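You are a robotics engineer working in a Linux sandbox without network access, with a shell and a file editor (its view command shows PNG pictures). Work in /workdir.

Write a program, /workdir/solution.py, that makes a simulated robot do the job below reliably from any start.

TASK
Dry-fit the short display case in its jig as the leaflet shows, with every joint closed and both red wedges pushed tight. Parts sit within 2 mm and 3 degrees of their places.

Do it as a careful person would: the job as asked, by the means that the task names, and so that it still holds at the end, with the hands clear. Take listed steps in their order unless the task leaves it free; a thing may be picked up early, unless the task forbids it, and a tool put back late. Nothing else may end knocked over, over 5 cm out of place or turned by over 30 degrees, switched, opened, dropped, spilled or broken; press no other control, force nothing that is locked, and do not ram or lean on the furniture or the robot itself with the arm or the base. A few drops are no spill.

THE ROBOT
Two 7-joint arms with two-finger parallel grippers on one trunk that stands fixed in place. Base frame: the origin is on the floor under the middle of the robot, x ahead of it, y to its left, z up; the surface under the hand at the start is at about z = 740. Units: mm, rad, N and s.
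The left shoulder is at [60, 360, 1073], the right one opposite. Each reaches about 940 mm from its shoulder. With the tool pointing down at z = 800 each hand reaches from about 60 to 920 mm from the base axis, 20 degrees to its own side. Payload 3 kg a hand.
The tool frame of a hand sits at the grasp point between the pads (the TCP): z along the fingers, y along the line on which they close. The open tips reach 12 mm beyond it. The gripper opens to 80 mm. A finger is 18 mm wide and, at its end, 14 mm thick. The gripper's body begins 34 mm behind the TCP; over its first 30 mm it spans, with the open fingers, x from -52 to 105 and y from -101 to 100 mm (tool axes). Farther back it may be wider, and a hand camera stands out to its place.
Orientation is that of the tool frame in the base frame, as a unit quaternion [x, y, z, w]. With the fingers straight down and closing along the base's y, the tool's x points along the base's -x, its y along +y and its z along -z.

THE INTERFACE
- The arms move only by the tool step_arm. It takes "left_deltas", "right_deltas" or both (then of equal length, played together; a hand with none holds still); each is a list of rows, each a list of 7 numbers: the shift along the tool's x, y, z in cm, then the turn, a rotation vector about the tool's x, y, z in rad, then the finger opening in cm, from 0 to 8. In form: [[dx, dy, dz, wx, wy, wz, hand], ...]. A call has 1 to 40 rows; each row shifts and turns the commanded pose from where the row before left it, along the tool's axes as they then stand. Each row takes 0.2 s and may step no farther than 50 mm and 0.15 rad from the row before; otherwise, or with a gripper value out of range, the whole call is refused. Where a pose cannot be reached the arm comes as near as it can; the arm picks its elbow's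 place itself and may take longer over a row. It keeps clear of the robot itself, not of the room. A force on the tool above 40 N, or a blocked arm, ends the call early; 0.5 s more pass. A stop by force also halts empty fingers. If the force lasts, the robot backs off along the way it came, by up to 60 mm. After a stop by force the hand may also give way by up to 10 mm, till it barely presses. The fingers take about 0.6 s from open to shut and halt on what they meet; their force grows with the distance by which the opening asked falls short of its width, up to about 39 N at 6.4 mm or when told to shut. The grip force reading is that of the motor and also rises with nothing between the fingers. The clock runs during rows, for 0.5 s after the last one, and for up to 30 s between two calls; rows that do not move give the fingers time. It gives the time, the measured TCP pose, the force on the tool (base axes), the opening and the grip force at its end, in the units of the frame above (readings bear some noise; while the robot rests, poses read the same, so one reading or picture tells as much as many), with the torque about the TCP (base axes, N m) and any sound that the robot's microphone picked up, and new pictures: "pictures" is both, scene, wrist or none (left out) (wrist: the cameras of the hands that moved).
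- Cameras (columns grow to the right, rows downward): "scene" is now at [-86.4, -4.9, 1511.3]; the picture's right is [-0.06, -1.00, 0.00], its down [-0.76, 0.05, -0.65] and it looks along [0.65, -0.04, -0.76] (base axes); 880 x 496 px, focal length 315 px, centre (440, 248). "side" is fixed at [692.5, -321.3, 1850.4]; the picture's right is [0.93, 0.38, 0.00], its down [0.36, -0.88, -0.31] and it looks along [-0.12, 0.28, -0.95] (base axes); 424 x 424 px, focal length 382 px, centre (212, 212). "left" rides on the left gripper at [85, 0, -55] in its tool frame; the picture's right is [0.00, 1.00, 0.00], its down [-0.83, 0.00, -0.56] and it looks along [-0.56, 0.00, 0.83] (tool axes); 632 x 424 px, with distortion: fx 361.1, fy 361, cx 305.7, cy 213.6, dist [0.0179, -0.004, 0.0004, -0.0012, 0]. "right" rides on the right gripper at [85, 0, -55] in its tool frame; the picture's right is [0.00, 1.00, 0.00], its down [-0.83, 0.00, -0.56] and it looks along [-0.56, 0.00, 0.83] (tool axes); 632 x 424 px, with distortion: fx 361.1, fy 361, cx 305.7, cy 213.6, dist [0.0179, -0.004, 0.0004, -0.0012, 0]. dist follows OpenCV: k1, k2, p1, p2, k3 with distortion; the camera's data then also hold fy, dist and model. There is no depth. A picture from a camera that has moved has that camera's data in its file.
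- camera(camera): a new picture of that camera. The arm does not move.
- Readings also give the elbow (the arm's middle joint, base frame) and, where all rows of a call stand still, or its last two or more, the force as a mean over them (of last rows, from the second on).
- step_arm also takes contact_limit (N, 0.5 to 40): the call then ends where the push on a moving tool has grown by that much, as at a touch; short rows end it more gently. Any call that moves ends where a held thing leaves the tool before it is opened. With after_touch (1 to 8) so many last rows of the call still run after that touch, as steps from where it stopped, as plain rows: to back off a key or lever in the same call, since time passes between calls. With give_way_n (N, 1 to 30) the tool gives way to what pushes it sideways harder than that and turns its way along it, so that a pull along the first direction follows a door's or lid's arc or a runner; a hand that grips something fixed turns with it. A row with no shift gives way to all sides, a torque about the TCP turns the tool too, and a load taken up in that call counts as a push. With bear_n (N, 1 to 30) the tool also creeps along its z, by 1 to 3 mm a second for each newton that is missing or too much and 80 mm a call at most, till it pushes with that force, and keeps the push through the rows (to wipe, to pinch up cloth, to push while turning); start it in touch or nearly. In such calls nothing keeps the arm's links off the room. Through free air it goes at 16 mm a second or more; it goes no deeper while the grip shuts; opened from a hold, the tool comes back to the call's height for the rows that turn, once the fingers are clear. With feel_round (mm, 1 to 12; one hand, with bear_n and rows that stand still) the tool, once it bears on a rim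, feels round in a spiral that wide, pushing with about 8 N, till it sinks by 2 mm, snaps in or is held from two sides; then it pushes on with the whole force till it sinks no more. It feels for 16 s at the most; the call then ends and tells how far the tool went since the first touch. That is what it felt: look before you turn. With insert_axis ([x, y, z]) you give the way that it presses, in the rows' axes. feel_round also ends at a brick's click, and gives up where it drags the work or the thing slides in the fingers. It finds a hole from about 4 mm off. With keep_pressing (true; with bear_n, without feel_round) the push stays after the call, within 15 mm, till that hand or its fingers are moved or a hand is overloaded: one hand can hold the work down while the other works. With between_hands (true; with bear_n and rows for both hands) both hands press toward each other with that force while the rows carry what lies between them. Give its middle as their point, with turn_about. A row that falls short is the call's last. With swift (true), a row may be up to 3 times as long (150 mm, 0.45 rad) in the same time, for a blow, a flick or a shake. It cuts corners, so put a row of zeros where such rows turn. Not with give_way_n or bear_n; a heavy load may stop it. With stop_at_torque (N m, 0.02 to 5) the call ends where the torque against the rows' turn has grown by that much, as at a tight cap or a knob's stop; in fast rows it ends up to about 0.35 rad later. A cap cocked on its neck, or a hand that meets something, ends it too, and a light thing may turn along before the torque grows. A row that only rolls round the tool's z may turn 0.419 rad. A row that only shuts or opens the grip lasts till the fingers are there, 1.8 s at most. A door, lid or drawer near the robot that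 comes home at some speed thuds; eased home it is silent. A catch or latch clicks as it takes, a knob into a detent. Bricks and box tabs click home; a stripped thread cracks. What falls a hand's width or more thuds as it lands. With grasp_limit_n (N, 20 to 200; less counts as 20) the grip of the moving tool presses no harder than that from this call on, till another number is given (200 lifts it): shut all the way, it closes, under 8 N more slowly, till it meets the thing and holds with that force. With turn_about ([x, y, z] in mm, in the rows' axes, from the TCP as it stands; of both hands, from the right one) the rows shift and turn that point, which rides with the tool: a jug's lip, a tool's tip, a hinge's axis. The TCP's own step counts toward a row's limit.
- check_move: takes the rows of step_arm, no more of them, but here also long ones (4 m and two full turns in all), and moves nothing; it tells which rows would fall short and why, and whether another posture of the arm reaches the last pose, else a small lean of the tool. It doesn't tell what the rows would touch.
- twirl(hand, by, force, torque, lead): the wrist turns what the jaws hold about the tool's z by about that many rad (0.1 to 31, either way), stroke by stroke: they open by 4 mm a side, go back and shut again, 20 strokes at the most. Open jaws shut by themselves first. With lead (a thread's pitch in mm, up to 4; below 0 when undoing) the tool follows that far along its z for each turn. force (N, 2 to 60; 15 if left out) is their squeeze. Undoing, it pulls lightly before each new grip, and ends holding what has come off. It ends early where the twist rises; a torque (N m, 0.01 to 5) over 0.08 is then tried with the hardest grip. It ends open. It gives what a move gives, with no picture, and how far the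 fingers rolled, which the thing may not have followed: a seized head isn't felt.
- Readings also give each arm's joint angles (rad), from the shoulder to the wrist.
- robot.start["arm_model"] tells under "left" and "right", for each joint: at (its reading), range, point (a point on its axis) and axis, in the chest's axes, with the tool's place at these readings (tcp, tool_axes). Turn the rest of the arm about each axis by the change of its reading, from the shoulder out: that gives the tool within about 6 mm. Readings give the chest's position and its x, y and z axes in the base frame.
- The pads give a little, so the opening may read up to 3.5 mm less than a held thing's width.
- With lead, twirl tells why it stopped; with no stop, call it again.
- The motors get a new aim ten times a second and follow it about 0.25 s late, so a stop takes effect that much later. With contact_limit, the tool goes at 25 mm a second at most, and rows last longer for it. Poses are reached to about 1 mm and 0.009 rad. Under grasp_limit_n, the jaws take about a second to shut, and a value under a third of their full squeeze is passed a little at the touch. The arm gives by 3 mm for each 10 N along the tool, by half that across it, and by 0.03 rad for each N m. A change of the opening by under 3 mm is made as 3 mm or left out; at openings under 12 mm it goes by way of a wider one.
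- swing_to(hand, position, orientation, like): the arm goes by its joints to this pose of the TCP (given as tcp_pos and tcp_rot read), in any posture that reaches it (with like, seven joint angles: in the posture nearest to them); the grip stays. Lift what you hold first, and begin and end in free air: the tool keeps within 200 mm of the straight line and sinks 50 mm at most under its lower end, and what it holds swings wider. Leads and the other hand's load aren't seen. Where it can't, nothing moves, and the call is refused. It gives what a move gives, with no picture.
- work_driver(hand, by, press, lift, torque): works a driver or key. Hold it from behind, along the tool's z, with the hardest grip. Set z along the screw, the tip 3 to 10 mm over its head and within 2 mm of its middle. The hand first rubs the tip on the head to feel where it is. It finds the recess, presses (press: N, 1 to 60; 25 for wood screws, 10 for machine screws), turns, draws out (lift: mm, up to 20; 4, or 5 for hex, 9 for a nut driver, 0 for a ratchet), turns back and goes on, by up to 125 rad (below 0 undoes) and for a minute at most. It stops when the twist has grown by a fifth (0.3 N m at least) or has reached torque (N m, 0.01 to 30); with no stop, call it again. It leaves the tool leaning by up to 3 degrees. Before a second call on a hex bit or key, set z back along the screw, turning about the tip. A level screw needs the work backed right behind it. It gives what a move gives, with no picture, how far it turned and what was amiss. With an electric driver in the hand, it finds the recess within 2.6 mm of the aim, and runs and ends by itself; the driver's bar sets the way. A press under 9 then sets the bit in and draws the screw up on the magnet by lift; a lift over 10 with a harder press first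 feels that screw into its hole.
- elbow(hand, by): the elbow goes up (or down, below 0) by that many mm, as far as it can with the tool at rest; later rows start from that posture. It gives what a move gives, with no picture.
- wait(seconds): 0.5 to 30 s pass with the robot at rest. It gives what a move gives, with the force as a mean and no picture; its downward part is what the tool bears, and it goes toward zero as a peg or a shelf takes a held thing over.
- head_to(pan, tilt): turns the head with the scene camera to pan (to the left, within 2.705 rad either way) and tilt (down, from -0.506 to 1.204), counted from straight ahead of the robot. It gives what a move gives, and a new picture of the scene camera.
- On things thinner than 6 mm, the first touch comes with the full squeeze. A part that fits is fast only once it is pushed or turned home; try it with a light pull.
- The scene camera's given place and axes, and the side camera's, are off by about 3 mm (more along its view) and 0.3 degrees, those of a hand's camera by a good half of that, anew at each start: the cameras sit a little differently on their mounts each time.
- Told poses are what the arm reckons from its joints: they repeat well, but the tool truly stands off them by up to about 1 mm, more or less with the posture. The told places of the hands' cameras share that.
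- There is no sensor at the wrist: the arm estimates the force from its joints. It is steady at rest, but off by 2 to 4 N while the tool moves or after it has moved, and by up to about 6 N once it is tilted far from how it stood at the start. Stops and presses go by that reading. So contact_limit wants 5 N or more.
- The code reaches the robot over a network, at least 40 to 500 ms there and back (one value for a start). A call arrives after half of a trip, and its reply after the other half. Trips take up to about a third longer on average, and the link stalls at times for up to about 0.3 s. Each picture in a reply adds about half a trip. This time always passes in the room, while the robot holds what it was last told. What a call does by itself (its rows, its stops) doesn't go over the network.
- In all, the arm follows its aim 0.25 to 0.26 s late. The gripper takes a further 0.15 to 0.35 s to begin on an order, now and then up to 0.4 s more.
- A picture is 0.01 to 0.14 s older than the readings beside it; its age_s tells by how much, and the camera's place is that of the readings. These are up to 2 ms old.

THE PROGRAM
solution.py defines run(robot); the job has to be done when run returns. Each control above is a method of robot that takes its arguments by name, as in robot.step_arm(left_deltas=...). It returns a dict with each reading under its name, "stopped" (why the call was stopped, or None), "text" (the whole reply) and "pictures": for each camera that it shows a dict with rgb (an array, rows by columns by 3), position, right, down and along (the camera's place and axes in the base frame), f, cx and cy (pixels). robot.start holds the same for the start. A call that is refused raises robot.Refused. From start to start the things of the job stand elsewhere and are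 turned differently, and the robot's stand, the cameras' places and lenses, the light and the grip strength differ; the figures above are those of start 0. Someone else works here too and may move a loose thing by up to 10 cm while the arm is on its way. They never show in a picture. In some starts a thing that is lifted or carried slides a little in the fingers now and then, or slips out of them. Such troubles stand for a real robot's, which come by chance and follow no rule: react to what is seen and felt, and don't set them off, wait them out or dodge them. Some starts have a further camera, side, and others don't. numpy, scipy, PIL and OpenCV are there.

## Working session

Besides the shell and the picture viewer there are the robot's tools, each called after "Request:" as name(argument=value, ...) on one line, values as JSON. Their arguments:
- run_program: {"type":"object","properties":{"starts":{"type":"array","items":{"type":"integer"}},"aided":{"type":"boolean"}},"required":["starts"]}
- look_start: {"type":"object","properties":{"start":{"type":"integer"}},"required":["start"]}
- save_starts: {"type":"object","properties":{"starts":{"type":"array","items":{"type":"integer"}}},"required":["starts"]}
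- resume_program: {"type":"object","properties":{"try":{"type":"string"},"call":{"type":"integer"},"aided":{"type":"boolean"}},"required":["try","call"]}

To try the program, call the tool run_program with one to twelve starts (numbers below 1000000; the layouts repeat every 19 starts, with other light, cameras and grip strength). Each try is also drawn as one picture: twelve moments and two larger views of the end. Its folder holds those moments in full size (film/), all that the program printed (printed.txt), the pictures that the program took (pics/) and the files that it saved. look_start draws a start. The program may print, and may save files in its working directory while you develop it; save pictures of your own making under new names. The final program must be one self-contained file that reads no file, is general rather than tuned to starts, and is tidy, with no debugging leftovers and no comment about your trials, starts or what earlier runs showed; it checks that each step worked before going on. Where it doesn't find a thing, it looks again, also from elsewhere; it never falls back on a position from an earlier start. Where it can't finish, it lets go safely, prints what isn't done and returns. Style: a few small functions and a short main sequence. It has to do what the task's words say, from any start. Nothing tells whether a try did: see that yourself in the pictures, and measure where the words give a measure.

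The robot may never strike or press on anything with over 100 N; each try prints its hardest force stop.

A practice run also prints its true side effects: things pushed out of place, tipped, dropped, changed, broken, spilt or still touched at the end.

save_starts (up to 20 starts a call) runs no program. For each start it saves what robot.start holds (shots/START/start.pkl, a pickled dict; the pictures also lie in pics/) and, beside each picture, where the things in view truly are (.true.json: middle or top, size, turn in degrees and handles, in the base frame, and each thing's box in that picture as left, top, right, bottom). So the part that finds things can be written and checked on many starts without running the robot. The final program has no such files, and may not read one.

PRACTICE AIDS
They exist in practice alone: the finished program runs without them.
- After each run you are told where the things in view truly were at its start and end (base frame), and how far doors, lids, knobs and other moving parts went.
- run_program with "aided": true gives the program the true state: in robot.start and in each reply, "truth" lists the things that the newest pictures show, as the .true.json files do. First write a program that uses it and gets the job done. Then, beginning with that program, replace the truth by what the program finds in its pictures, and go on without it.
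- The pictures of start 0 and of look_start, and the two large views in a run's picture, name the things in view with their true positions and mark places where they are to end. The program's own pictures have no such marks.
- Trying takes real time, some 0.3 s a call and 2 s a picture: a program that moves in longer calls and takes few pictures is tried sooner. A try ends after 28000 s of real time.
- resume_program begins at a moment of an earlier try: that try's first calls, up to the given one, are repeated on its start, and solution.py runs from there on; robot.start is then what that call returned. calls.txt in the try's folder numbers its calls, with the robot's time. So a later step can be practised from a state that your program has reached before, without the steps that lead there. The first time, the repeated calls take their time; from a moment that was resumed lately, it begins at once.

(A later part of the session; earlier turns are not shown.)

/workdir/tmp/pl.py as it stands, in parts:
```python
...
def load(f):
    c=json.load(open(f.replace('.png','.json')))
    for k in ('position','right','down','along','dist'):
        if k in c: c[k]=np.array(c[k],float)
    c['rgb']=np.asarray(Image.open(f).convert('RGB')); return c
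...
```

Request:
run_program(starts=[44,45,46,47,48,49,50,51,52,53,54,55])

```text
start 44: the program ran to its end; ended at 1277 s after 587 calls; force stops 0; side effects: none; picture: runs/026_start44/film.png
truly, at the start (base frame, mm): grooved cherry side middle [692.0, 134.0, 766.0], turned -82.0 degrees; grooved cherry side middle [761.0, 40.0, 766.0], turned -88.0 degrees; cherry end piece middle [630.0, 677.0, 766.0], turned 100.0 degrees; red wedge middle [659.0, -105.0, 752.0], turned 33.0 degrees; cherry end piece middle [511.0, -152.0, 766.0], turned -103.0 degrees; red wedge middle [766.0, -238.0, 752.0], turned 7.0 degrees; walnut back board middle [548.0, 528.0, 759.0], turned -84.0 degrees; walnut back board middle [556.0, 450.0, 759.0], turned -84.0 degrees; walnut back board middle [565.0, 373.0, 759.0], turned -84.0 degrees; walnut back board middle [722.0, 547.0, 759.0], turned -84.0 degrees; walnut back board middle [730.0, 469.0, 759.0], turned -84.0 degrees; walnut back board middle [739.0, 392.0, 759.0], turned -84.0 degrees; short maple divider middle [561.0, -225.0, 769.0], turned -80.0 degrees; short maple divider middle [566.0, -254.0, 769.0], turned -80.0 degrees; short maple divider middle [571.0, -284.0, 769.0], turned -80.0 degrees; short maple divider middle [576.0, -313.0, 769.0], turned -80.0 degrees
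truly, at the end (base frame, mm): grooved cherry side middle [612.0, 111.0, 778.0], turned -90.0 degrees; grooved cherry side middle [468.0, 111.0, 778.0], turned 90.0 degrees; cherry end piece middle [540.0, -41.0, 778.0], turned -90.0 degrees; red wedge middle [439.0, 27.0, 764.0], turned -90.0 degrees; cherry end piece middle [540.0, 263.0, 778.0], turned 90.0 degrees; red wedge middle [439.0, 225.0, 764.0], turned -90.0 degrees; walnut back board middle [541.0, 87.0, 761.0], turned -90.0 degrees; walnut back board middle [541.0, 230.0, 761.0], turned -90.0 degrees; walnut back board middle [541.0, -8.0, 761.0], turned 90.0 degrees; walnut back board middle [541.0, 40.0, 761.0], turned -90.0 degrees; walnut back board middle [541.0, 135.0, 761.0], turned -90.0 degrees; walnut back board middle [541.0, 183.0, 761.0], turned -90.0 degrees; short maple divider middle [540.0, 219.0, 784.0], turned -90.0 degrees; short maple divider middle [540.0, 183.0, 784.0], turned -90.0 degrees; short maple divider middle [541.0, 147.0, 784.0], turned -90.0 degrees; short maple divider middle [540.0, 111.0, 784.0], turned -90.0 degrees
Trouble: a divider is not down in its housings.

start 45: the program ran to its end; ended at 1283 s after 534 calls; force stops 0; side effects: none; picture: runs/026_start45/film.png
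truly, at the start (base frame, mm): grooved cherry side middle [630.0, 100.0, 766.0], turned -87.0 degrees; grooved cherry side middle [692.0, 68.0, 766.0], turned 93.0 degrees; cherry end piece middle [472.0, 344.0, 766.0], turned 85.0 degrees; red wedge middle [635.0, -169.0, 752.0], turned 29.0 degrees; cherry end piece middle [562.0, -369.0, 766.0], turned -177.0 degrees; red wedge middle [727.0, -297.0, 752.0], turned 142.0 degrees; walnut back board middle [503.0, 584.0, 759.0], turned -83.0 degrees; walnut back board middle [513.0, 506.0, 759.0], turned -83.0 degrees; walnut back board middle [523.0, 429.0, 759.0], turned -83.0 degrees; walnut back board middle [677.0, 605.0, 759.0], turned -83.0 degrees; walnut back board middle [687.0, 528.0, 759.0], turned -83.0 degrees; walnut back board middle [696.0, 451.0, 759.0], turned -83.0 degrees; short maple divider middle [435.0, -142.0, 769.0], turned -83.0 degrees; short maple divider middle [439.0, -172.0, 769.0], turned -83.0 degrees; short maple divider middle [443.0, -202.0, 769.0], turned -83.0 degrees; short maple divider middle [447.0, -232.0, 769.0], turned -83.0 degrees
truly, at the end (base frame, mm): grooved cherry side middle [562.0, 111.0, 778.0], turned -90.0 degrees; grooved cherry side middle [418.0, 111.0, 778.0], turned 90.0 degrees; cherry end piece middle [490.0, 263.0, 778.0], turned 90.0 degrees; red wedge middle [390.0, 27.0, 765.0], turned -90.0 degrees; cherry end piece middle [490.0, -41.0, 778.0], turned -90.0 degrees; red wedge middle [389.0, 225.0, 764.0], turned -90.0 degrees; walnut back board middle [491.0, 39.0, 761.0], turned -90.0 degrees; walnut back board middle [491.0, 182.0, 761.0], turned -90.0 degrees; walnut back board middle [491.0, 230.0, 761.0], turned -90.0 degrees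; walnut back board middle [490.0, -8.0, 761.0], turned -90.0 degrees; walnut back board middle [491.0, 87.0, 761.0], turned -90.0 degrees; walnut back board middle [490.0, 135.0, 761.0], turned -90.0 degrees; short maple divider middle [491.0, 219.0, 784.0], turned 90.0 degrees; short maple divider middle [491.0, 183.0, 784.0], turned 90.0 degrees; short maple divider middle [491.0, 146.0, 784.0], turned 90.0 degrees; short maple divider middle [491.0, 110.0, 784.0], turned 90.0 degrees

start 46: the program ran to its end; ended at 1367 s after 555 calls; force stops 0; side effects: none; picture: runs/026_start46/film.png
truly, at the start (base frame, mm): grooved cherry side middle [644.0, 87.0, 766.0], turned -89.0 degrees; grooved cherry side middle [681.0, 140.0, 766.0], turned 91.0 degrees; cherry end piece middle [518.0, 656.0, 766.0], turned -81.0 degrees; red wedge middle [730.0, -168.0, 752.0], turned -129.0 degrees; cherry end piece middle [473.0, -150.0, 766.0], turned -95.0 degrees; red wedge middle [598.0, -408.0, 752.0], turned -25.0 degrees; walnut back board middle [494.0, 541.0, 759.0], turned -89.0 degrees; walnut back board middle [495.0, 463.0, 759.0], turned -89.0 degrees; walnut back board middle [496.0, 385.0, 759.0], turned -89.0 degrees; walnut back board middle [669.0, 542.0, 759.0], turned -89.0 degrees; walnut back board middle [670.0, 464.0, 759.0], turned -89.0 degrees; walnut back board middle [671.0, 386.0, 759.0], turned -89.0 degrees; short maple divider middle [450.0, -224.0, 769.0], turned -89.0 degrees; short maple divider middle [450.0, -254.0, 769.0], turned -89.0 degrees; short maple divider middle [451.0, -284.0, 769.0], turned -89.0 degrees; short maple divider middle [451.0, -314.0, 769.0], turned -89.0 degrees
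truly, at the end (base frame, mm): grooved cherry side middle [562.0, 111.0, 778.0], turned -90.0 degrees; grooved cherry side middle [418.0, 111.0, 778.0], turned 90.0 degrees; cherry end piece middle [490.0, -41.0, 778.0], turned -90.0 degrees; red wedge middle [389.0, 225.0, 764.0], turned -90.0 degrees; cherry end piece middle [490.0, 263.0, 778.0], turned 90.0 degrees; red wedge middle [389.0, 27.0, 764.0], turned -90.0 degrees; walnut back board middle [490.0, 40.0, 761.0], turned -90.0 degrees; walnut back board middle [491.0, 182.0, 761.0], turned -90.0 degrees; walnut back board middle [491.0, 230.0, 761.0], turned -90.0 degrees; walnut back board middle [490.0, -9.0, 761.0], turned -90.0 degrees; walnut back board middle [490.0, 87.0, 761.0], turned -90.0 degrees; walnut back board middle [490.0, 135.0, 761.0], turned -90.0 degrees; short maple divider middle [490.0, 218.0, 784.0], turned 90.0 degrees; short maple divider middle [490.0, 183.0, 784.0], turned 90.0 degrees; short maple divider middle [491.0, 147.0, 784.0], turned 90.0 degrees; short maple divider middle [491.0, 111.0, 784.0], turned -90.0 degrees

start 47: the program ran to its end; ended at 1342 s after 526 calls; force stops 0; side effects: none; picture: runs/026_start47/film.png
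truly, at the start (base frame, mm): grooved cherry side middle [781.0, -5.0, 766.0], turned -90.0 degrees; grooved cherry side middle [836.0, -123.0, 766.0], turned 88.0 degrees; cherry end piece middle [885.0, 276.0, 766.0], turned -7.0 degrees; red wedge middle [717.0, -292.0, 752.0], turned -90.0 degrees; cherry end piece middle [560.0, -219.0, 766.0], turned -100.0 degrees; red wedge middle [746.0, -461.0, 752.0], turned -174.0 degrees; walnut back board middle [561.0, 505.0, 759.0], turned -91.0 degrees; walnut back board middle [560.0, 427.0, 759.0], turned -91.0 degrees; walnut back board middle [559.0, 349.0, 759.0], turned -91.0 degrees; walnut back board middle [736.0, 502.0, 759.0], turned -91.0 degrees; walnut back board middle [735.0, 424.0, 759.0], turned -91.0 degrees; walnut back board middle [734.0, 346.0, 759.0], turned -91.0 degrees; short maple divider middle [593.0, -275.0, 769.0], turned -86.0 degrees; short maple divider middle [595.0, -305.0, 769.0], turned -86.0 degrees; short maple divider middle [597.0, -334.0, 769.0], turned -86.0 degrees; short maple divider middle [599.0, -364.0, 769.0], turned -86.0 degrees
truly, at the end (base frame, mm): grooved cherry side middle [712.0, 10.0, 778.0], turned -90.0 degrees; grooved cherry side middle [568.0, 10.0, 778.0], turned 90.0 degrees; cherry end piece middle [640.0, -142.0, 778.0], turned -90.0 degrees; red wedge middle [539.0, 125.0, 764.0], turned -90.0 degrees; cherry end piece middle [640.0, 162.0, 778.0], turned 90.0 degrees; red wedge middle [539.0, -73.0, 764.0], turned -90.0 degrees; walnut back board middle [641.0, -60.0, 761.0], turned -90.0 degrees; walnut back board middle [641.0, 35.0, 761.0], turned -90.0 degrees; walnut back board middle [641.0, 131.0, 761.0], turned -90.0 degrees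; walnut back board middle [641.0, -108.0, 761.0], turned -90.0 degrees; walnut back board middle [641.0, -13.0, 761.0], turned -90.0 degrees; walnut back board middle [641.0, 83.0, 761.0], turned -90.0 degrees; short maple divider middle [641.0, 119.0, 784.0], turned -90.0 degrees; short maple divider middle [641.0, 83.0, 784.0], turned -90.0 degrees; short maple divider middle [641.0, 47.0, 784.0], turned -90.0 degrees; short maple divider middle [641.0, 11.0, 784.0], turned -90.0 degrees

start 48: the program ran to its end; ended at 1408 s after 611 calls; force stops 0; side effects: none; picture: runs/026_start48/film.png
truly, at the start (base frame, mm): grooved cherry side middle [723.0, 131.0, 766.0], turned -92.0 degrees; grooved cherry side middle [794.0, 125.0, 766.0], turned 96.0 degrees; cherry end piece middle [583.0, 338.0, 766.0], turned 87.0 degrees; red wedge middle [736.0, -197.0, 752.0], turned 3.0 degrees; cherry end piece middle [535.0, -109.0, 766.0], turned -87.0 degrees; red wedge middle [666.0, -377.0, 752.0], turned 28.0 degrees; walnut back board middle [529.0, 610.0, 759.0], turned -103.0 degrees; walnut back board middle [512.0, 534.0, 759.0], turned -103.0 degrees; walnut back board middle [494.0, 458.0, 759.0], turned -103.0 degrees; walnut back board middle [700.0, 571.0, 759.0], turned -103.0 degrees; walnut back board middle [682.0, 495.0, 759.0], turned -103.0 degrees; walnut back board middle [665.0, 419.0, 759.0], turned -103.0 degrees; short maple divider middle [510.0, -168.0, 769.0], turned -82.0 degrees; short maple divider middle [514.0, -198.0, 769.0], turned -82.0 degrees; short maple divider middle [518.0, -228.0, 769.0], turned -82.0 degrees; short maple divider middle [522.0, -257.0, 769.0], turned -82.0 degrees
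truly, at the end (base frame, mm): grooved cherry side middle [662.0, 111.0, 778.0], turned -90.0 degrees; grooved cherry side middle [518.0, 111.0, 778.0], turned 90.0 degrees; cherry end piece middle [590.0, 263.0, 778.0], turned 90.0 degrees; red wedge middle [489.0, 225.0, 764.0], turned -90.0 degrees; cherry end piece middle [590.0, -41.0, 778.0], turned -90.0 degrees; red wedge middle [489.0, 27.0, 764.0], turned -90.0 degrees; walnut back board middle [590.0, -8.0, 761.0], turned -90.0 degrees; walnut back board middle [591.0, 88.0, 761.0], turned -90.0 degrees; walnut back board middle [590.0, 183.0, 761.0], turned -90.0 degrees; walnut back board middle [590.0, 40.0, 761.0], turned -90.0 degrees; walnut back board middle [591.0, 135.0, 761.0], turned -90.0 degrees; walnut back board middle [591.0, 231.0, 761.0], turned -90.0 degrees; short maple divider middle [590.0, 219.0, 784.0], turned 90.0 degrees; short maple divider middle [591.0, 183.0, 784.0], turned 90.0 degrees; short maple divider middle [591.0, 147.0, 784.0], turned 90.0 degrees; short maple divider middle [591.0, 111.0, 784.0], turned -90.0 degrees
Trouble: a divider is not down in its housings.
Trouble: a divider is not down in its housings.

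start 49: the program ran to its end; ended at 1132 s after 523 calls; force stops 0; side effects: none; picture: runs/026_start49/film.png
truly, at the start (base frame, mm): grooved cherry side middle [830.0, -115.0, 766.0], turned -97.0 degrees; grooved cherry side middle [765.0, 83.0, 766.0], turned 91.0 degrees; cherry end piece middle [505.0, 284.0, 766.0], turned 92.0 degrees; red wedge middle [742.0, -181.0, 752.0], turned -73.0 degrees; cherry end piece middle [544.0, -180.0, 766.0], turned -96.0 degrees; red wedge middle [694.0, -332.0, 752.0], turned 19.0 degrees; walnut back board middle [586.0, 514.0, 759.0], turned -79.0 degrees; walnut back board middle [601.0, 438.0, 759.0], turned -79.0 degrees; walnut back board middle [616.0, 361.0, 759.0], turned -79.0 degrees; walnut back board middle [758.0, 548.0, 759.0], turned -79.0 degrees; walnut back board middle [773.0, 471.0, 759.0], turned -79.0 degrees; walnut back board middle [788.0, 395.0, 759.0], turned -79.0 degrees; short maple divider middle [537.0, -265.0, 769.0], turned -82.0 degrees; short maple divider middle [542.0, -294.0, 769.0], turned -82.0 degrees; short maple divider middle [546.0, -324.0, 769.0], turned -82.0 degrees; short maple divider middle [550.0, -354.0, 769.0], turned -82.0 degrees
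truly, at the end (base frame, mm): grooved cherry side middle [662.0, 61.0, 778.0], turned -90.0 degrees; grooved cherry side middle [518.0, 61.0, 778.0], turned 90.0 degrees; cherry end piece middle [590.0, 213.0, 778.0], turned 90.0 degrees; red wedge middle [489.0, 176.0, 764.0], turned -90.0 degrees; cherry end piece middle [590.0, -91.0, 778.0], turned -90.0 degrees; red wedge middle [489.0, -23.0, 764.0], turned -90.0 degrees; walnut back board middle [590.0, 37.0, 761.0], turned -90.0 degrees; walnut back board middle [590.0, 133.0, 761.0], turned -90.0 degrees; walnut back board middle [590.0, 181.0, 761.0], turned -90.0 degrees; walnut back board middle [590.0, -58.0, 761.0], turned -90.0 degrees; walnut back board middle [590.0, -10.0, 761.0], turned -90.0 degrees; walnut back board middle [590.0, 85.0, 761.0], turned -90.0 degrees; short maple divider middle [591.0, 169.0, 784.0], turned -90.0 degrees; short maple divider middle [591.0, 133.0, 784.0], turned -90.0 degrees; short maple divider middle [591.0, 97.0, 784.0], turned -90.0 degrees; short maple divider middle [591.0, 61.0, 784.0], turned -90.0 degrees

start 50: the program ran to its end; ended at 947 s after 407 calls; force stops 0; side effects: none; picture: runs/026_start50/film.png
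truly, at the start (base frame, mm): grooved cherry side middle [786.0, 100.0, 766.0], turned 81.0 degrees; grooved cherry side middle [856.0, 367.0, 766.0], turned -91.0 degrees; cherry end piece middle [624.0, 346.0, 766.0], turned 89.0 degrees; red wedge middle [825.0, -158.0, 752.0], turned -14.0 degrees; cherry end piece middle [853.0, -269.0, 766.0], turned -139.0 degrees; red wedge middle [526.0, -252.0, 752.0], turned -149.0 degrees; walnut back board middle [569.0, 571.0, 759.0], turned -93.0 degrees; walnut back board middle [565.0, 493.0, 759.0], turned -93.0 degrees; walnut back board middle [561.0, 415.0, 759.0], turned -93.0 degrees; walnut back board middle [744.0, 563.0, 759.0], turned -93.0 degrees; walnut back board middle [740.0, 485.0, 759.0], turned -93.0 degrees; walnut back board middle [736.0, 407.0, 759.0], turned -93.0 degrees; short maple divider middle [667.0, -123.0, 769.0], turned -90.0 degrees; short maple divider middle [667.0, -153.0, 769.0], turned -90.0 degrees; short maple divider middle [667.0, -183.0, 769.0], turned -90.0 degrees; short maple divider middle [667.0, -213.0, 769.0], turned -90.0 degrees
truly, at the end (base frame, mm): grooved cherry side middle [786.0, 100.0, 766.0], turned 81.0 degrees; grooved cherry side middle [712.0, 110.0, 778.0], turned -90.0 degrees; cherry end piece middle [640.0, 262.0, 778.0], turned 90.0 degrees; red wedge middle [825.0, -158.0, 752.0], turned -14.0 degrees; cherry end piece middle [853.0, -269.0, 766.0], turned -139.0 degrees; red wedge middle [526.0, -252.0, 752.0], turned -149.0 degrees; walnut back board middle [592.0, 346.0, 743.0], turned -91.0 degrees; walnut back board middle [641.0, 135.0, 761.0], turned -90.0 degrees; walnut back board middle [641.0, 230.0, 761.0], turned -90.0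 degrees; walnut back board middle [641.0, 39.0, 761.0], turned -90.0 degrees; walnut back board middle [641.0, 87.0, 761.0], turned -90.0 degrees; walnut back board middle [641.0, 183.0, 761.0], turned -90.0 degrees; short maple divider middle [667.0, -123.0, 769.0], turned -90.0 degrees; short maple divider middle [667.0, -153.0, 769.0], turned -90.0 degrees; short maple divider middle [667.0, -183.0, 769.0], turned -90.0 degrees; short maple divider middle [667.0, -213.0, 769.0], turned -90.0 degrees
Trouble: a part slipped out of the left hand.
Trouble: a part slipped out of the left hand.
Trouble: the board cannot be gripped.
Trouble: the board cannot be gripped.
Trouble: the board cannot be gripped.
Trouble: the board cannot be gripped.
Not done: the boards, the right end, the near side, the wedges, the dividers

start 51: the program ran to its end; ended at 1638 s after 699 calls; force stops 0; side effects: none; picture: runs/026_start51/film.png
truly, at the start (base frame, mm): grooved cherry side middle [729.0, -58.0, 766.0], turned -93.0 degrees; grooved cherry side middle [777.0, 35.0, 766.0], turned 90.0 degrees; cherry end piece middle [525.0, 300.0, 766.0], turned 85.0 degrees; red wedge middle [832.0, -253.0, 752.0], turned 110.0 degrees; cherry end piece middle [804.0, -363.0, 766.0], turned -85.0 degrees; red wedge middle [701.0, -489.0, 752.0], turned 0.0 degrees; walnut back board middle [591.0, 562.0, 759.0], turned -96.0 degrees; walnut back board middle [583.0, 485.0, 759.0], turned -96.0 degrees; walnut back board middle [576.0, 407.0, 759.0], turned -96.0 degrees; walnut back board middle [765.0, 545.0, 759.0], turned -96.0 degrees; walnut back board middle [758.0, 468.0, 759.0], turned -96.0 degrees; walnut back board middle [750.0, 390.0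, 759.0], turned -96.0 degrees; short maple divider middle [526.0, -273.0, 769.0], turned -76.0 degrees; short maple divider middle [534.0, -302.0, 769.0], turned -76.0 degrees; short maple divider middle [541.0, -332.0, 769.0], turned -76.0 degrees; short maple divider middle [548.0, -361.0, 769.0], turned -76.0 degrees
truly, at the end (base frame, mm): grooved cherry side middle [662.0, 61.0, 778.0], turned -90.0 degrees; grooved cherry side middle [518.0, 61.0, 778.0], turned 90.0 degrees; cherry end piece middle [590.0, 213.0, 778.0], turned 90.0 degrees; red wedge middle [489.0, -24.0, 764.0], turned -90.0 degrees; cherry end piece middle [590.0, -91.0, 778.0], turned -90.0 degrees; red wedge middle [489.0, 176.0, 764.0], turned -90.0 degrees; walnut back board middle [590.0, -11.0, 761.0], turned -90.0 degrees; walnut back board middle [590.0, 85.0, 761.0], turned -90.0 degrees; walnut back board middle [590.0, 181.0, 761.0], turned -90.0 degrees; walnut back board middle [590.0, -59.0, 761.0], turned -90.0 degrees; walnut back board middle [590.0, 37.0, 761.0], turned -90.0 degrees; walnut back board middle [590.0, 133.0, 761.0], turned -90.0 degrees; short maple divider middle [591.0, 169.0, 784.0], turned -90.0 degrees; short maple divider middle [591.0, 133.0, 784.0], turned -90.0 degrees; short maple divider middle [591.0, 97.0, 784.0], turned -90.0 degrees; short maple divider middle [591.0, 61.0, 784.0], turned -90.0 degrees
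Trouble: a wedge is not tight.
Trouble: the wedge was not between the fingers.
Trouble: a divider is not down in its housings.

start 52: the program ran to its end; ended at 1122 s after 528 calls; force stops 0; side effects: none; picture: runs/026_start52/film.png
truly, at the start (base frame, mm): grooved cherry side middle [726.0, 78.0, 766.0], turned -90.0 degrees; grooved cherry side middle [773.0, 47.0, 766.0], turned -93.0 degrees; cherry end piece middle [731.0, 287.0, 766.0], turned 86.0 degrees; red wedge middle [723.0, -193.0, 752.0], turned 22.0 degrees; cherry end piece middle [690.0, -457.0, 766.0], turned 14.0 degrees; red wedge middle [839.0, -234.0, 752.0], turned -98.0 degrees; walnut back board middle [585.0, 547.0, 759.0], turned -95.0 degrees; walnut back board middle [578.0, 469.0, 759.0], turned -95.0 degrees; walnut back board middle [571.0, 391.0, 759.0], turned -95.0 degrees; walnut back board middle [759.0, 531.0, 759.0], turned -95.0 degrees; walnut back board middle [752.0, 453.0, 759.0], turned -95.0 degrees; walnut back board middle [745.0, 376.0, 759.0], turned -95.0 degrees; short maple divider middle [518.0, -280.0, 769.0], turned -75.0 degrees; short maple divider middle [526.0, -309.0, 769.0], turned -75.0 degrees; short maple divider middle [534.0, -338.0, 769.0], turned -75.0 degrees; short maple divider middle [541.0, -367.0, 769.0], turned -75.0 degrees
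truly, at the end (base frame, mm): grooved cherry side middle [662.0, 61.0, 778.0], turned -90.0 degrees; grooved cherry side middle [518.0, 61.0, 778.0], turned 90.0 degrees; cherry end piece middle [590.0, 213.0, 778.0], turned 90.0 degrees; red wedge middle [489.0, -23.0, 764.0], turned -90.0 degrees; cherry end piece middle [590.0, -91.0, 778.0], turned -90.0 degrees; red wedge middle [489.0, 175.0, 764.0], turned -90.0 degrees; walnut back board middle [590.0, -11.0, 761.0], turned -90.0 degrees; walnut back board middle [590.0, 85.0, 761.0], turned -90.0 degrees; walnut back board middle [591.0, 180.0, 761.0], turned -90.0 degrees; walnut back board middle [590.0, -59.0, 761.0], turned -90.0 degrees; walnut back board middle [590.0, 37.0, 761.0], turned -90.0 degrees; walnut back board middle [590.0, 133.0, 761.0], turned -90.0 degrees; short maple divider middle [590.0, 169.0, 784.0], turned -90.0 degrees; short maple divider middle [590.0, 133.0, 784.0], turned -90.0 degrees; short maple divider middle [591.0, 97.0, 784.0], turned -90.0 degrees; short maple divider middle [590.0, 61.0, 784.0], turned -90.0 degrees

start 53: the program ran to its end; ended at 1162 s after 525 calls; force stops 0; side effects: none; picture: runs/026_start53/film.png
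truly, at the start (base frame, mm): grooved cherry side middle [429.0, -33.0, 766.0], turned -92.0 degrees; grooved cherry side middle [784.0, -13.0, 766.0], turned 93.0 degrees; cherry end piece middle [617.0, 334.0, 766.0], turned 94.0 degrees; red wedge middle [740.0, -237.0, 752.0], turned 136.0 degrees; cherry end piece middle [556.0, -137.0, 766.0], turned -85.0 degrees; red wedge middle [713.0, -366.0, 752.0], turned -87.0 degrees; walnut back board middle [572.0, 616.0, 759.0], turned -105.0 degrees; walnut back board middle [553.0, 541.0, 759.0], turned -105.0 degrees; walnut back board middle [533.0, 465.0, 759.0], turned -105.0 degrees; walnut back board middle [742.0, 572.0, 759.0], turned -105.0 degrees; walnut back board middle [722.0, 497.0, 759.0], turned -105.0 degrees; walnut back board middle [702.0, 421.0, 759.0], turned -105.0 degrees; short maple divider middle [546.0, -184.0, 769.0], turned -87.0 degrees; short maple divider middle [547.0, -214.0, 769.0], turned -87.0 degrees; short maple divider middle [549.0, -244.0, 769.0], turned -87.0 degrees; short maple divider middle [550.0, -274.0, 769.0], turned -87.0 degrees
truly, at the end (base frame, mm): grooved cherry side middle [662.0, 111.0, 778.0], turned -90.0 degrees; grooved cherry side middle [518.0, 111.0, 778.0], turned 90.0 degrees; cherry end piece middle [590.0, 263.0, 778.0], turned 90.0 degrees; red wedge middle [489.0, 27.0, 764.0], turned -90.0 degrees; cherry end piece middle [590.0, -41.0, 778.0], turned -90.0 degrees; red wedge middle [489.0, 226.0, 764.0], turned -90.0 degrees; walnut back board middle [591.0, -9.0, 761.0], turned -90.0 degrees; walnut back board middle [591.0, 87.0, 761.0], turned -90.0 degrees; walnut back board middle [591.0, 183.0, 761.0], turned -90.0 degrees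; walnut back board middle [591.0, 39.0, 761.0], turned -90.0 degrees; walnut back board middle [591.0, 135.0, 761.0], turned -90.0 degrees; walnut back board middle [591.0, 231.0, 761.0], turned -90.0 degrees; short maple divider middle [591.0, 219.0, 784.0], turned 90.0 degrees; short maple divider middle [590.0, 182.0, 784.0], turned 90.0 degrees; short maple divider middle [591.0, 147.0, 784.0], turned -90.0 degrees; short maple divider middle [591.0, 111.0, 784.0], turned -90.0 degrees

start 54: the program ran to its end; ended at 1621 s after 689 calls; force stops 0; side effects: none; picture: runs/026_start54/film.png
truly, at the start (base frame, mm): grooved cherry side middle [685.0, 178.0, 766.0], turned -85.0 degrees; grooved cherry side middle [758.0, 151.0, 766.0], turned 89.0 degrees; cherry end piece middle [480.0, 384.0, 766.0], turned 89.0 degrees; red wedge middle [676.0, -222.0, 752.0], turned 162.0 degrees; cherry end piece middle [491.0, -59.0, 766.0], turned -89.0 degrees; red wedge middle [665.0, -105.0, 752.0], turned 175.0 degrees; walnut back board middle [528.0, 609.0, 759.0], turned -90.0 degrees; walnut back board middle [528.0, 531.0, 759.0], turned -90.0 degrees; walnut back board middle [529.0, 453.0, 759.0], turned -90.0 degrees; walnut back board middle [703.0, 610.0, 759.0], turned -90.0 degrees; walnut back board middle [703.0, 532.0, 759.0], turned -90.0 degrees; walnut back board middle [704.0, 454.0, 759.0], turned -90.0 degrees; short maple divider middle [498.0, -164.0, 769.0], turned -105.0 degrees; short maple divider middle [491.0, -193.0, 769.0], turned -105.0 degrees; short maple divider middle [483.0, -222.0, 769.0], turned -105.0 degrees; short maple divider middle [475.0, -251.0, 769.0], turned -105.0 degrees
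truly, at the end (base frame, mm): grooved cherry side middle [612.0, 161.0, 778.0], turned -90.0 degrees; grooved cherry side middle [468.0, 161.0, 778.0], turned 90.0 degrees; cherry end piece middle [540.0, 313.0, 778.0], turned 90.0 degrees; red wedge middle [439.0, 77.0, 765.0], turned -90.0 degrees; cherry end piece middle [540.0, 9.0, 778.0], turned -90.0 degrees; red wedge middle [439.0, 276.0, 765.0], turned -90.0 degrees; walnut back board middle [540.0, 90.0, 761.0], turned -90.0 degrees; walnut back board middle [540.0, 185.0, 761.0], turned -90.0 degrees; walnut back board middle [541.0, 280.0, 761.0], turned -90.0 degrees; walnut back board middle [540.0, 42.0, 761.0], turned -90.0 degrees; walnut back board middle [540.0, 137.0, 761.0], turned -90.0 degrees; walnut back board middle [541.0, 233.0, 761.0], turned -90.0 degrees; short maple divider middle [541.0, 268.0, 784.0], turned -90.0 degrees; short maple divider middle [541.0, 232.0, 784.0], turned 90.0 degrees; short maple divider middle [541.0, 196.0, 784.0], turned 90.0 degrees; short maple divider middle [540.0, 160.0, 784.0], turned -90.0 degrees
Trouble: a part slipped out of the right hand.
Trouble: a part slipped out of the right hand.

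start 55: the program ran to its end; ended at 1329 s after 612 calls; force stops 0; side effects: none; picture: runs/026_start55/film.png
truly, at the start (base frame, mm): grooved cherry side middle [779.0, -10.0, 766.0], turned -95.0 degrees; grooved cherry side middle [829.0, -4.0, 766.0], turned 89.0 degrees; cherry end piece middle [741.0, 238.0, 766.0], turned -98.0 degrees; red wedge middle [828.0, -276.0, 752.0], turned -106.0 degrees; cherry end piece middle [617.0, -228.0, 766.0], turned -89.0 degrees; red wedge middle [748.0, -303.0, 752.0], turned -77.0 degrees; walnut back board middle [555.0, 474.0, 759.0], turned -79.0 degrees; walnut back board middle [571.0, 398.0, 759.0], turned -79.0 degrees; walnut back board middle [586.0, 321.0, 759.0], turned -79.0 degrees; walnut back board middle [727.0, 509.0, 759.0], turned -79.0 degrees; walnut back board middle [742.0, 432.0, 759.0], turned -79.0 degrees; walnut back board middle [758.0, 356.0, 759.0], turned -79.0 degrees; short maple divider middle [587.0, -274.0, 769.0], turned -92.0 degrees; short maple divider middle [587.0, -304.0, 769.0], turned -92.0 degrees; short maple divider middle [586.0, -334.0, 769.0], turned -92.0 degrees; short maple divider middle [585.0, -364.0, 769.0], turned -92.0 degrees
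truly, at the end (base frame, mm): grooved cherry side middle [712.0, 11.0, 778.0], turned -90.0 degrees; grooved cherry side middle [568.0, 11.0, 778.0], turned 90.0 degrees; cherry end piece middle [640.0, -141.0, 778.0], turned -90.0 degrees; red wedge middle [540.0, -73.0, 764.0], turned -90.0 degrees; cherry end piece middle [640.0, 163.0, 778.0], turned 90.0 degrees; red wedge middle [539.0, 126.0, 764.0], turned -90.0 degrees; walnut back board middle [640.0, -60.0, 761.0], turned -90.0 degrees; walnut back board middle [640.0, 35.0, 761.0], turned -90.0 degrees; walnut back board middle [640.0, 131.0, 761.0], turned -90.0 degrees; walnut back board middle [640.0, -108.0, 761.0], turned -90.0 degrees; walnut back board middle [640.0, -12.0, 761.0], turned -90.0 degrees; walnut back board middle [640.0, 83.0, 761.0], turned -90.0 degrees; short maple divider middle [641.0, 119.0, 784.0], turned -90.0 degrees; short maple divider middle [641.0, 83.0, 784.0], turned -90.0 degrees; short maple divider middle [641.0, 47.0, 784.0], turned -90.0 degrees; short maple divider middle [641.0, 11.0, 784.0], turned -90.0 degrees
Trouble: a part slipped out of the right hand.
```

```bash
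cd /workdir; for s in 44 48 51; do echo "--- $s"; grep -n -B14 "TROUBLE a divider is not down" runs/026_start$s/log.txt | grep -v anchor | cut -c1-170 | head -40; done
```

```text
--- 44
239-c396   gauge 0.99 [-0.03 0.44 0.08 0.09 -0.02 0.03] (0.48,0.39,33.24 yaw 0.03 tilt 0.21,0.09)
240-c398   lead True [-0.46 -0.19 -0.43] 0.10 -0.23 -0.16] [-1.6  0.4  0. ]
241-c399   lead True [-0.22  0.3   2.47] 0.10 -0.13 -0.04] [-0.4 -1.5  4.9]
242-c400   lead True [-0.28 -1.16 -0.29] -0.01 -0.01 -0.02] [ 0.3 -3.3  1.9]
243-c401   lead True [-0.82  0.21 -0.19] 0.01 0.21 -0.00] [-0.9 -1.4  0.2]
244-c402   lead True [-0.51  0.03 -0.19] 0.01 0.21 -0.00] [-0.3 -0.2  0.9]
245-c403   lead True [-0.18  0.13  2.91] 0.01 -0.02 -0.00] [-1.4 -3.5  6.8]
246-c409   measured side (72.71,0.57,-0.13 yaw -90.03 tilt 0.02,0.44) 0.89
247-c409   measured side (-71.60,0.67,0.07 yaw 89.99 tilt 0.02,0.08) 0.89
248-c409   measured wedge (-100.61,114.96,-1.05 yaw -90.04 tilt 0.04,0.48) 0.91
249-c409   measured wedge (-100.69,-84.76,-1.15 yaw -90.02 tilt -0.06,0.36) 0.99
250-c409   measured divider (-0.56,72.46,13.45 yaw 0.09 tilt -0.03,0.07) 0.98
251-c415   measured divider (-0.26,72.54,14.82 yaw -0.00 tilt 0.02,0.07) 0.99
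252:c415 TROUBLE a divider is not down in its housings []
--- 48
241-c412   gauge 1.0 [-0.29 0.25 -0.19 0.12 0.02 -0.06] (0.10,0.18,33.72 yaw -0.06 tilt 0.20,0.12)
242-c414   lead True [-0.23  0.3  -0.48] 0.07 -0.24 0.04] [-0.2  0.8  0.4]
243-c415   lead True [-0.46  0.9   2.71] 0.07 -0.02 0.18] [-1.2 -1.8  7.7]
244-c416   lead True [-0.56 -1.07 -0.39] -0.04 -0.01 0.06] [ 0.4 -1.   0.6]
245-c417   lead True [-0.94 -0.1  -0.04] -0.25 0.10 0.08] [-0.7 -1.5  0.6]
246-c418   lead True [-1.04 -0.04 -0.64] -0.36 0.10 0.20] [ 0.1 -1.  -0.3]
247-c419   lead True [-0.07  0.22  3.16] -0.25 -0.02 0.08] [-0.8 -2.8  6. ]
248-c425   measured side (72.88,0.67,-0.48 yaw -90.02 tilt 0.07,0.44) 0.77
249-c425   measured side (-71.40,0.63,0.14 yaw 90.01 tilt 0.06,-0.02) 0.88
250-c425   measured wedge (-100.48,114.71,-0.92 yaw -90.61 tilt 0.09,0.33) 0.96
251-c425   measured wedge (-100.60,-84.87,-0.89 yaw -90.01 tilt -0.05,0.36) 0.99
252-c425   measured divider (1.04,0.57,13.99 yaw 0.04 tilt 0.04,-0.33) 0.94
253-c431   measured divider (0.68,0.50,13.75 yaw 0.23 tilt -0.02,-0.37) 0.95
254:c431 TROUBLE a divider is not down in its housings []
255-c465 == 15 the dividers t = 1059.2
256-c469   measured side (72.71,0.66,-0.44 yaw -89.93 tilt 0.01,0.34) 0.77
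257-c469   measured side (-71.41,0.57,0.17 yaw 89.99 tilt 0.13,-0.04) 0.93
258-c469   measured wedge (-100.58,114.71,-1.08 yaw -90.08 tilt 0.10,0.35) 0.91
259-c469   measured wedge (-100.58,-84.95,-1.04 yaw -90.17 tilt -0.10,0.39) 1.0
260-c469   measured divider (-4.36,0.47,13.58 yaw 0.05 tilt -0.02,-0.48) 0.91
261-c475   measured divider (-4.50,0.41,13.42 yaw 0.01 tilt -0.02,-0.53) 0.89
262:c475 TROUBLE a divider is not down in its housings []
--- 51
296-c561   gauge 1.0 [-0.22 0.34 -0.08 0.15 0.02 -0.07] (-0.37,0.24,34.68 yaw -0.07 tilt -0.37,0.15)
297-c563   lead True [-0.36 -0.03  0.09] 0.06 0.12 0.08] [ 0.1 -0.4  0.4]
298-c564   lead True [-0.33  0.27  2.49] 0.05 -0.10 -0.06] [-0.8 -1.2  5.5]
299-c565   lead True [-0.16 -0.43  0.6 ] 0.06 0.12 0.08] [ 0.1 -1.8  1.5]
300-c566   lead True [-0.32  0.11  0.65] 0.19 -0.12 0.14] [0.1 0.3 0.6]
301-c567   lead True [-0.53  0.14  0.05] 0.19 -0.12 0.14] [-0.2 -0.9  1.1]
302-c568   lead True [-0.4   0.34  2.85] 0.19 -0.00 0.14] [ 0.1 -1.2  4.4]
303-c574   measured side (72.65,0.45,-0.25 yaw -89.99 tilt -0.04,0.12) 0.9
304-c574   measured side (-71.45,0.31,0.31 yaw 89.99 tilt 0.05,0.05) 0.93
305-c574   measured wedge (-100.48,114.75,-0.69 yaw -90.05 tilt 0.09,0.65) 0.97
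306-c574   measured wedge (-100.48,-85.23,-0.34 yaw -90.08 tilt -0.10,0.23) 1.0
307-c574   measured divider (-0.11,-35.03,15.37 yaw 0.11 tilt -0.00,-0.19) 0.97
308-c580   measured divider (-5.15,-35.47,13.67 yaw 0.04 tilt -0.00,-0.15) 0.96
309:c580 TROUBLE a divider is not down in its housings []
```

```bash
cd /workdir; awk '/== 10 /,/== 12 /' runs/026_start51/log.txt | grep -v anchor | cut -c1-190 | head -70
```

```text
c301 == 10 the wedges t = 683.6
c304 sight wedge right 25 (f0 x-0 z23 p0 t0 o48 yaw 176) (700.90,-488.27,739.86 yaw 0.28 tilt 0.03,-0.04) 1.0 moved [0.19 0.36 0.15 0.00 -0.02 0.05]
c308   gripped 36.7 [ 0.  -0.2  1.4] [0.03 0.05 -0.44 0.15 -0.26 0.05]
c311   gauge 1.0 [-0.40 0.39 -0.19 0.03 -0.06 -0.11] (-0.15,3.17,23.25 yaw 175.88 tilt -0.21,-0.01)
c312   lead True [-0.44 -0.22  1.07] 0.02 0.10 0.25] [0.5 0.  0.7]
c313   lead True [-0.14 -0.92  1.77] 0.02 0.10 0.25] [ 0.4 -0.7  4.7]
c318   measured wedge (-136.00,18.90,-0.61 yaw -89.63 tilt -0.08,0.30) 0.98
c322   push wedge 0 True -136.0 -> -100.28 of -100.06 [ 0.7 -0.6  1.1] right
c324   measured wedge (-100.77,15.74,-0.68 yaw -90.02 tilt -0.07,0.55) 0.99
c327   measured wedge (-100.70,15.54,-0.71 yaw -90.11 tilt -0.05,0.60) 0.99
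c330   STOP right hand out of reach, approached as far as the arm can: row 24 (row 24: joint 1, 2 at its end (1 is at the  [-0.4 -0.8  0.8] [491.6  96.6 774.4]
c331   push wedge 1 False 15.54 -> 100.56 of 126 [ 0.  -0.6  0.8] right
c333   measured wedge (-101.88,100.35,-0.98 yaw -90.32 tilt -0.03,0.54) 0.99
c333 TROUBLE a wedge is not tight []
c335   unwind right [ 0.9  -1.46 -1.02  2.52 -1.02  1.76  0.38]
c336   unwound [-0.19 -0.6  -0.32  2.63 -0.17  1.1  -0.37] [ 373.7 -540.6 1067.4] None
c365 == 10 the wedges t = 845.4
c367   measured wedge (-102.04,100.09,-0.88 yaw -90.15 tilt -0.04,0.53) 0.93
c371   STOP stopped in row 21 (right hand): the force on the tool changed by as much as was asked; the commanded pose now  [-1.  -4.6  2.2] [490.2 122.3 774.2]
c371   push wedge 1 False 100.09 -> 116.04 of 126 [-1.  -4.6  2.2] right
c373   measured wedge (-100.29,115.45,-0.79 yaw -89.78 tilt -0.07,0.60) 0.96
c373 == 11 the wedges t = 863.1
c373 relocate wedge right 18 (f0 x-0 z23 p0 t-6 o50 yaw 106) to (806.64,-278.46,740.00 yaw 110.41 tilt 0.00,0.00)
c375 sight wedge right 18 (f0 x-0 z23 p0 t-6 o50 yaw 106) (831.72,-253.11,739.86 yaw 110.44 tilt -0.03,-0.09) 1.0 moved [0.30 -0.20 0.01 -0.01 0.01 0.03]
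c379   gripped 37.4 [ 0.4 -0.2  1.7] [-0.39 0.14 0.71 0.08 -0.19 0.15]
c380 put aside wedge (806.64,-278.46,740.00 yaw 110.41 tilt 0.00,0.00)
c382   gauge 0.49 [0.54 0.28 0.52 0.01 -0.05 -0.04] (0.79,-2.52,22.81 yaw -4.06 tilt 0.14,0.00)
c382   slid? 0.63 [-0.18 -0.11 2.55 -0.40 0.50 0.02]
c383   lead True [-0.33  0.47 -0.45] 0.22 -0.04 -0.15] [0.2 0.9 1.7]
c384   lead True [0.74 0.63 3.38] -0.19 -0.04 -0.16] [-0.7 -0.2  8.3]
c388 sight wedge right 40 (f0 x-0 z29 p10 t-0 o48 yaw -74) (808.46,-278.09,740.94 yaw 110.09 tilt 0.02,-0.19) 0.95 moved [-0.62 -0.92 0.06 0.00 0.02 -0.16]
c392   gripped 0.0 [-0.2  0.1  1.8] [0.24 -0.08 -0.03 0.01 -0.14 0.18]
c393 TROUBLE the wedge was not between the fingers []
c420   still there? wedge False (808.46,-278.09,740.94 yaw 110.09 tilt 0.02,-0.19) 0.0 0.0
c420   hunted wedge [ 727.2  -267.22  752.13] 2634
c420   seek wedge [ 727.2  -267.22]
c432   hunted wedge [ 727.45 -266.9   750.41] 9308
c432   fallen wedge (727.70,-266.81,739.92 yaw 111.35 tilt -0.04,-0.75) 0.97
c436 == 10 the wedges t = 1026.2
c438   measured wedge (-100.30,115.38,-0.70 yaw -89.94 tilt -0.08,0.63) 0.96
c441   STOP stopped in row 15 (right hand): the force on the tool changed by as much as was asked; the commanded pose now  [ 0.3 -5.6  2. ] [492.4 122.7 774.9]
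c441   push wedge 1 False 115.38 -> 116.48 of 126 [ 0.3 -5.6  2. ] right
c443   measured wedge (-100.24,115.82,-0.77 yaw -89.73 tilt -0.08,0.70) 0.95
c443 == 11 the wedges t = 1041.5
c445 sight wedge right 16 (f0 x-0 z23 p0 t0 o48 yaw -73) (728.04,-267.12,740.08 yaw 111.44 tilt -0.06,-0.75) 0.99 moved [-0.41 -0.21 0.16 0.01 0.02 0.09]
c449   gripped 36.7 [ 0.  -1.7 -0.6] [0.84 0.10 0.24 0.02 -0.02 -0.39]
c452   gauge 1.0 [-0.27 0.40 0.47 0.03 -0.11 0.22] (-0.95,3.18,23.23 yaw 176.21 tilt 0.09,-0.03)
c453   lead True [ 0.02  0.11 -0.05] 0.11 0.16 -0.08] [-0.6  0.1  0.2]
c454   lead True [-0.15  0.41  2.36] -0.05 0.16 -0.00] [-1.1 -2.   8.3]
c458   measured wedge (-102.01,-176.00,-0.55 yaw -90.54 tilt 0.02,0.11) 0.98
c462   STOP stopped in row 22 (right hand): the force on the tool changed by as much as was asked; the commanded pose now  [-1.2 -4.2  2.7] [490.  -76.7 774.4]
c462   push wedge 1 False -176.0 -> -82.91 of -74 [-1.2 -4.2  2.7] right
c464   measured wedge (-100.51,-83.91,-0.73 yaw -90.03 tilt 0.10,0.15) 0.99
c464 == 12 the dividers t = 1096.6
```

View /workdir/runs/026_start50/film.png

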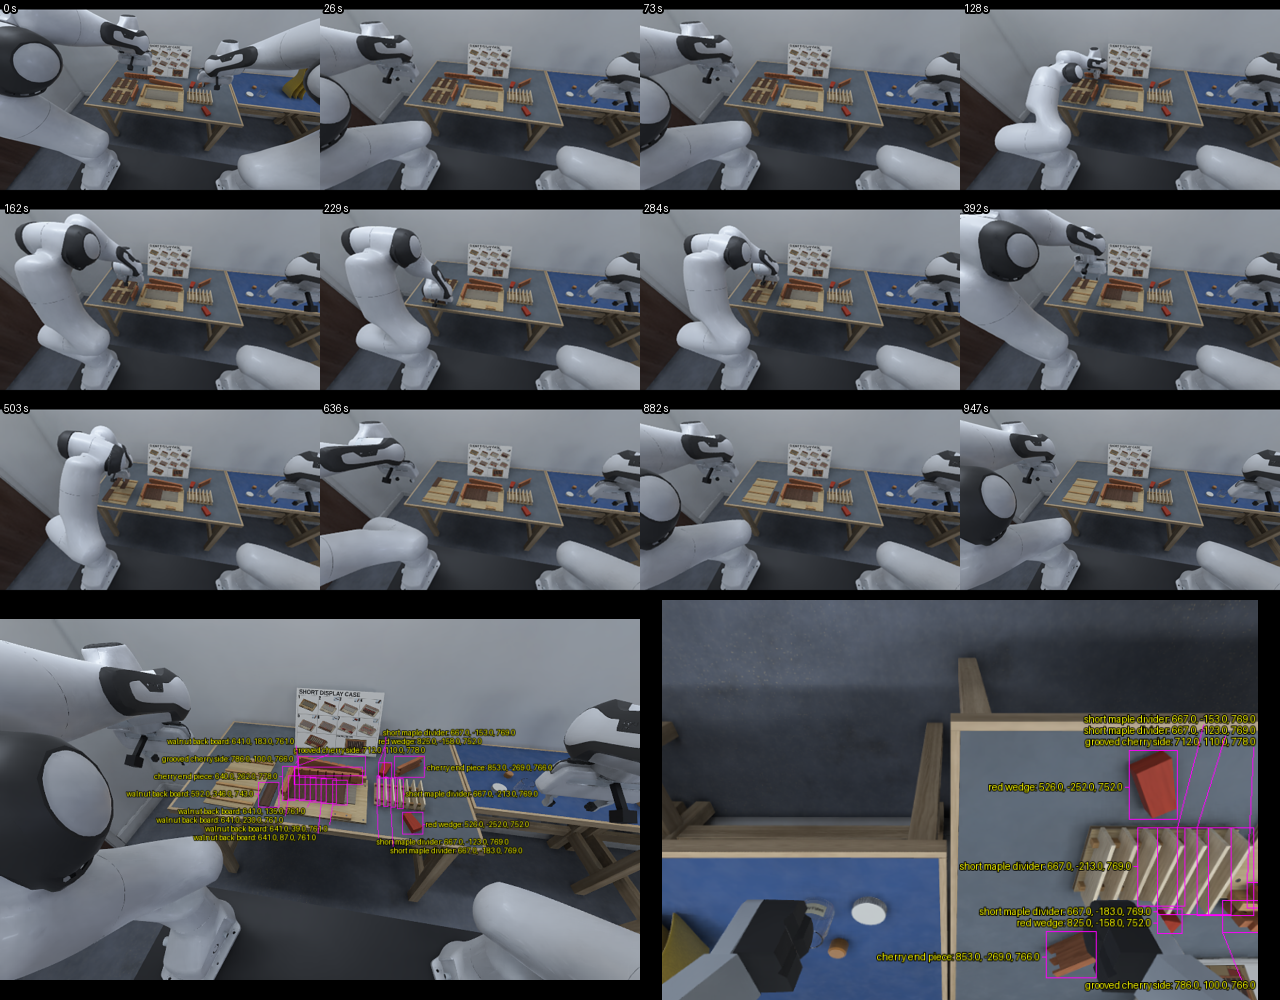

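```bash
cd /workdir; python - <<'E'
import pickle
d=pickle.load(open('shots/0/start.pkl','rb'))
for h in ('left','right'): print(h,d['arm_model'][h]['range'])
E
grep -h "out of reach\|unwind\|divider retry\|set down high\|slid?" runs/026_*/log.txt | cut -c1-150 | head -40; echo; for s in 44 45 46 47 48 49 51 52 53 54 55; do echo "$s: slide_in $(grep -c slide_in runs/026_start$s/log.txt) peck $(grep -c peck runs/026_start$s/log.txt) push $(grep -c ' push ' runs/026_start$s/log.txt) reloc $(grep -c relocate runs/026_start$s/log.txt) wedgehands $(grep ' push wedge 1' runs/026_start$s/log.txt | awk '{printf "%s(%s) ", $NF, $8}')"; done
```

```text
left [[-2.86234, 2.86234], [-1.72788, 1.72788], [-2.86234, 2.86234], [0.10472, 3.03687], [-2.86234, 2.86234], [-0.57596, 3.12414], [-3.64774, 2.07694]]
right [[-2.86234, 2.86234], [-1.72788, 1.72788], [-2.86234, 2.86234], [0.10472, 3.03687], [-2.86234, 2.86234], [-0.57596, 3.12414], [-3.64774, 2.07694]]
c131   slid? 1.0 [-0.83 -0.02 -0.38 0.01 0.66 -0.02]
c177   slid? 1.0 [-2.66 0.02 2.16 0.03 -5.39 -0.05]
c180   set down high -3.63
c182   slid? 1.0 [4.47 -0.19 -0.89 0.04 4.07 -0.05]
c228   slid? 0.84 [-0.39 -0.06 -0.15 0.03 0.03 -0.03]
c348   slid? 0.7 [-1.90 0.94 2.70 0.01 0.23 0.15]
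c351   set down high -3.13
c353   slid? 0.92 [3.41 -0.21 1.03 -0.31 -8.93 0.12]
c95   slid? 0.97 [-1.78 0.11 0.23 0.00 -1.73 -0.04]
c193   slid? 0.84 [-0.39 -0.10 -0.42 0.01 0.04 -0.03]
c263   slid? 0.95 [-1.18 0.09 1.59 0.13 -1.25 -0.04]
c149   slid? 1.0 [-1.48 0.20 -0.49 0.01 0.66 -0.03]
c195   slid? 1.0 [-2.86 0.15 2.01 0.04 -6.17 -0.03]
c198   set down high -2.62
c200   slid? 1.0 [2.53 0.01 -0.06 -0.02 1.44 0.02]
c223   slid? 1.0 [-2.08 -0.12 0.67 -0.01 -1.69 0.03]
c323   slid? 0.81 [1.23 -0.45 0.47 -0.01 -0.07 -0.12]
c195   slid? 1.0 [-1.57 -0.37 0.70 0.01 -2.24 -0.03]
c198   set down high -2.79
c200   slid? 1.0 [1.92 -0.07 0.95 0.03 -0.62 -0.03]
c279   unwind left [ 1.87  0.8  -2.44  2.6   0.51  1.25 -0.9 ]
c299   slid? 1.0 [-1.41 -0.31 -0.35 -0.04 0.16 0.04]
c330   STOP right hand out of reach, approached as far as the arm can: row 24 (row 24: joint 1, 2 at its end (1 is at the  [-0.4 -0.8  0.8] [491.6  96
c335   unwind right [ 0.9  -1.46 -1.02  2.52 -1.02  1.76  0.38]
c382   slid? 0.63 [-0.18 -0.11 2.55 -0.40 0.50 0.02]
c296   slid? 0.5 [0.32 0.54 0.33 0.00 -0.02 0.26]
c325   slid? 0.64 [-0.69 1.10 2.20 -0.38 0.58 0.25]
c494   set down high 3.65
c95   slid? 1.0 [-1.15 0.09 0.07 0.00 -2.38 0.03]
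c239   slid? 0.86 [0.01 0.29 0.18 0.02 -0.02 -0.01]
c95   slid? 0.91 [3.46 0.15 -3.80 0.02 4.91 -0.02]
c216   slid? 1.0 [-3.24 -0.03 2.92 -0.04 -5.52 0.04]
c219   set down high -3.51
c221   slid? 1.0 [3.06 -0.03 0.46 -0.03 1.22 0.03]
c368   unwind right [-2.62  0.93  2.31  2.58 -0.65  1.35  0.11]
c414   slid? 0.7 [-1.08 0.29 2.45 0.45 -0.06 -0.19]
c666   unwind left [ 2.    0.74 -2.54  2.61  0.42  1.21 -0.83]
c154   slid? 0.96 [-2.59 -0.13 1.85 0.03 -5.71 -0.04]
c157   set down high -2.66
c159   slid? 1.0 [2.72 -0.16 -0.16 0.01 1.57 -0.02]

44: slide_in 3 peck 1 push 16 reloc 1 wedgehands right(115.67) right(-82.8) right(-82.93) right(115.81) right(-83.11) 
45: slide_in 3 peck 1 push 16 reloc 0 wedgehands right(116.99) right(-81.85) left(-81.21) left(-81.36) right(117.26) right(-80.4) 
46: slide_in 3 peck 1 push 16 reloc 0 wedgehands right(116.42) right(-82.28) right(-82.49) right(115.92) right(116.77) right(-82.71) 
47: slide_in 3 peck 1 push 15 reloc 0 wedgehands right(116.49) right(-81.69) right(-82.98) right(116.05) right(-82.56) 
48: slide_in 3 peck 1 push 15 reloc 0 wedgehands right(115.74) right(-82.69) right(-83.01) right(115.67) right(-81.74) 
49: slide_in 3 peck 1 push 15 reloc 0 wedgehands right(116.53) right(-82.13) right(-82.6) right(116.7) right(-81.98) 
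51: slide_in 3 peck 1 push 18 reloc 2 wedgehands right(100.56) right(116.04) right(116.48) right(-82.91) right(-83.06) right(115.97) right(116.07) right(-82.81) 
52: slide_in 3 peck 1 push 15 reloc 0 wedgehands right(114.95) right(-83.16) right(-83.6) right(115.4) right(-83.45) 
53: slide_in 3 peck 1 push 16 reloc 0 wedgehands right(116.28) right(-81.93) right(-81.97) right(-81.92) right(115.96) right(-82.75) 
54: slide_in 3 peck 1 push 19 reloc 0 wedgehands left(116.6) right(-83.23) left(-82.5) left(117.12) left(-81.33) right(-82.41) left(116.4) left(-81.27) 
55: slide_in 3 peck 1 push 17 reloc 0 wedgehands right(115.77) right(-81.74) right(-81.73) right(-81.96) right(-82.0) right(115.86) right(-81.52) 
```

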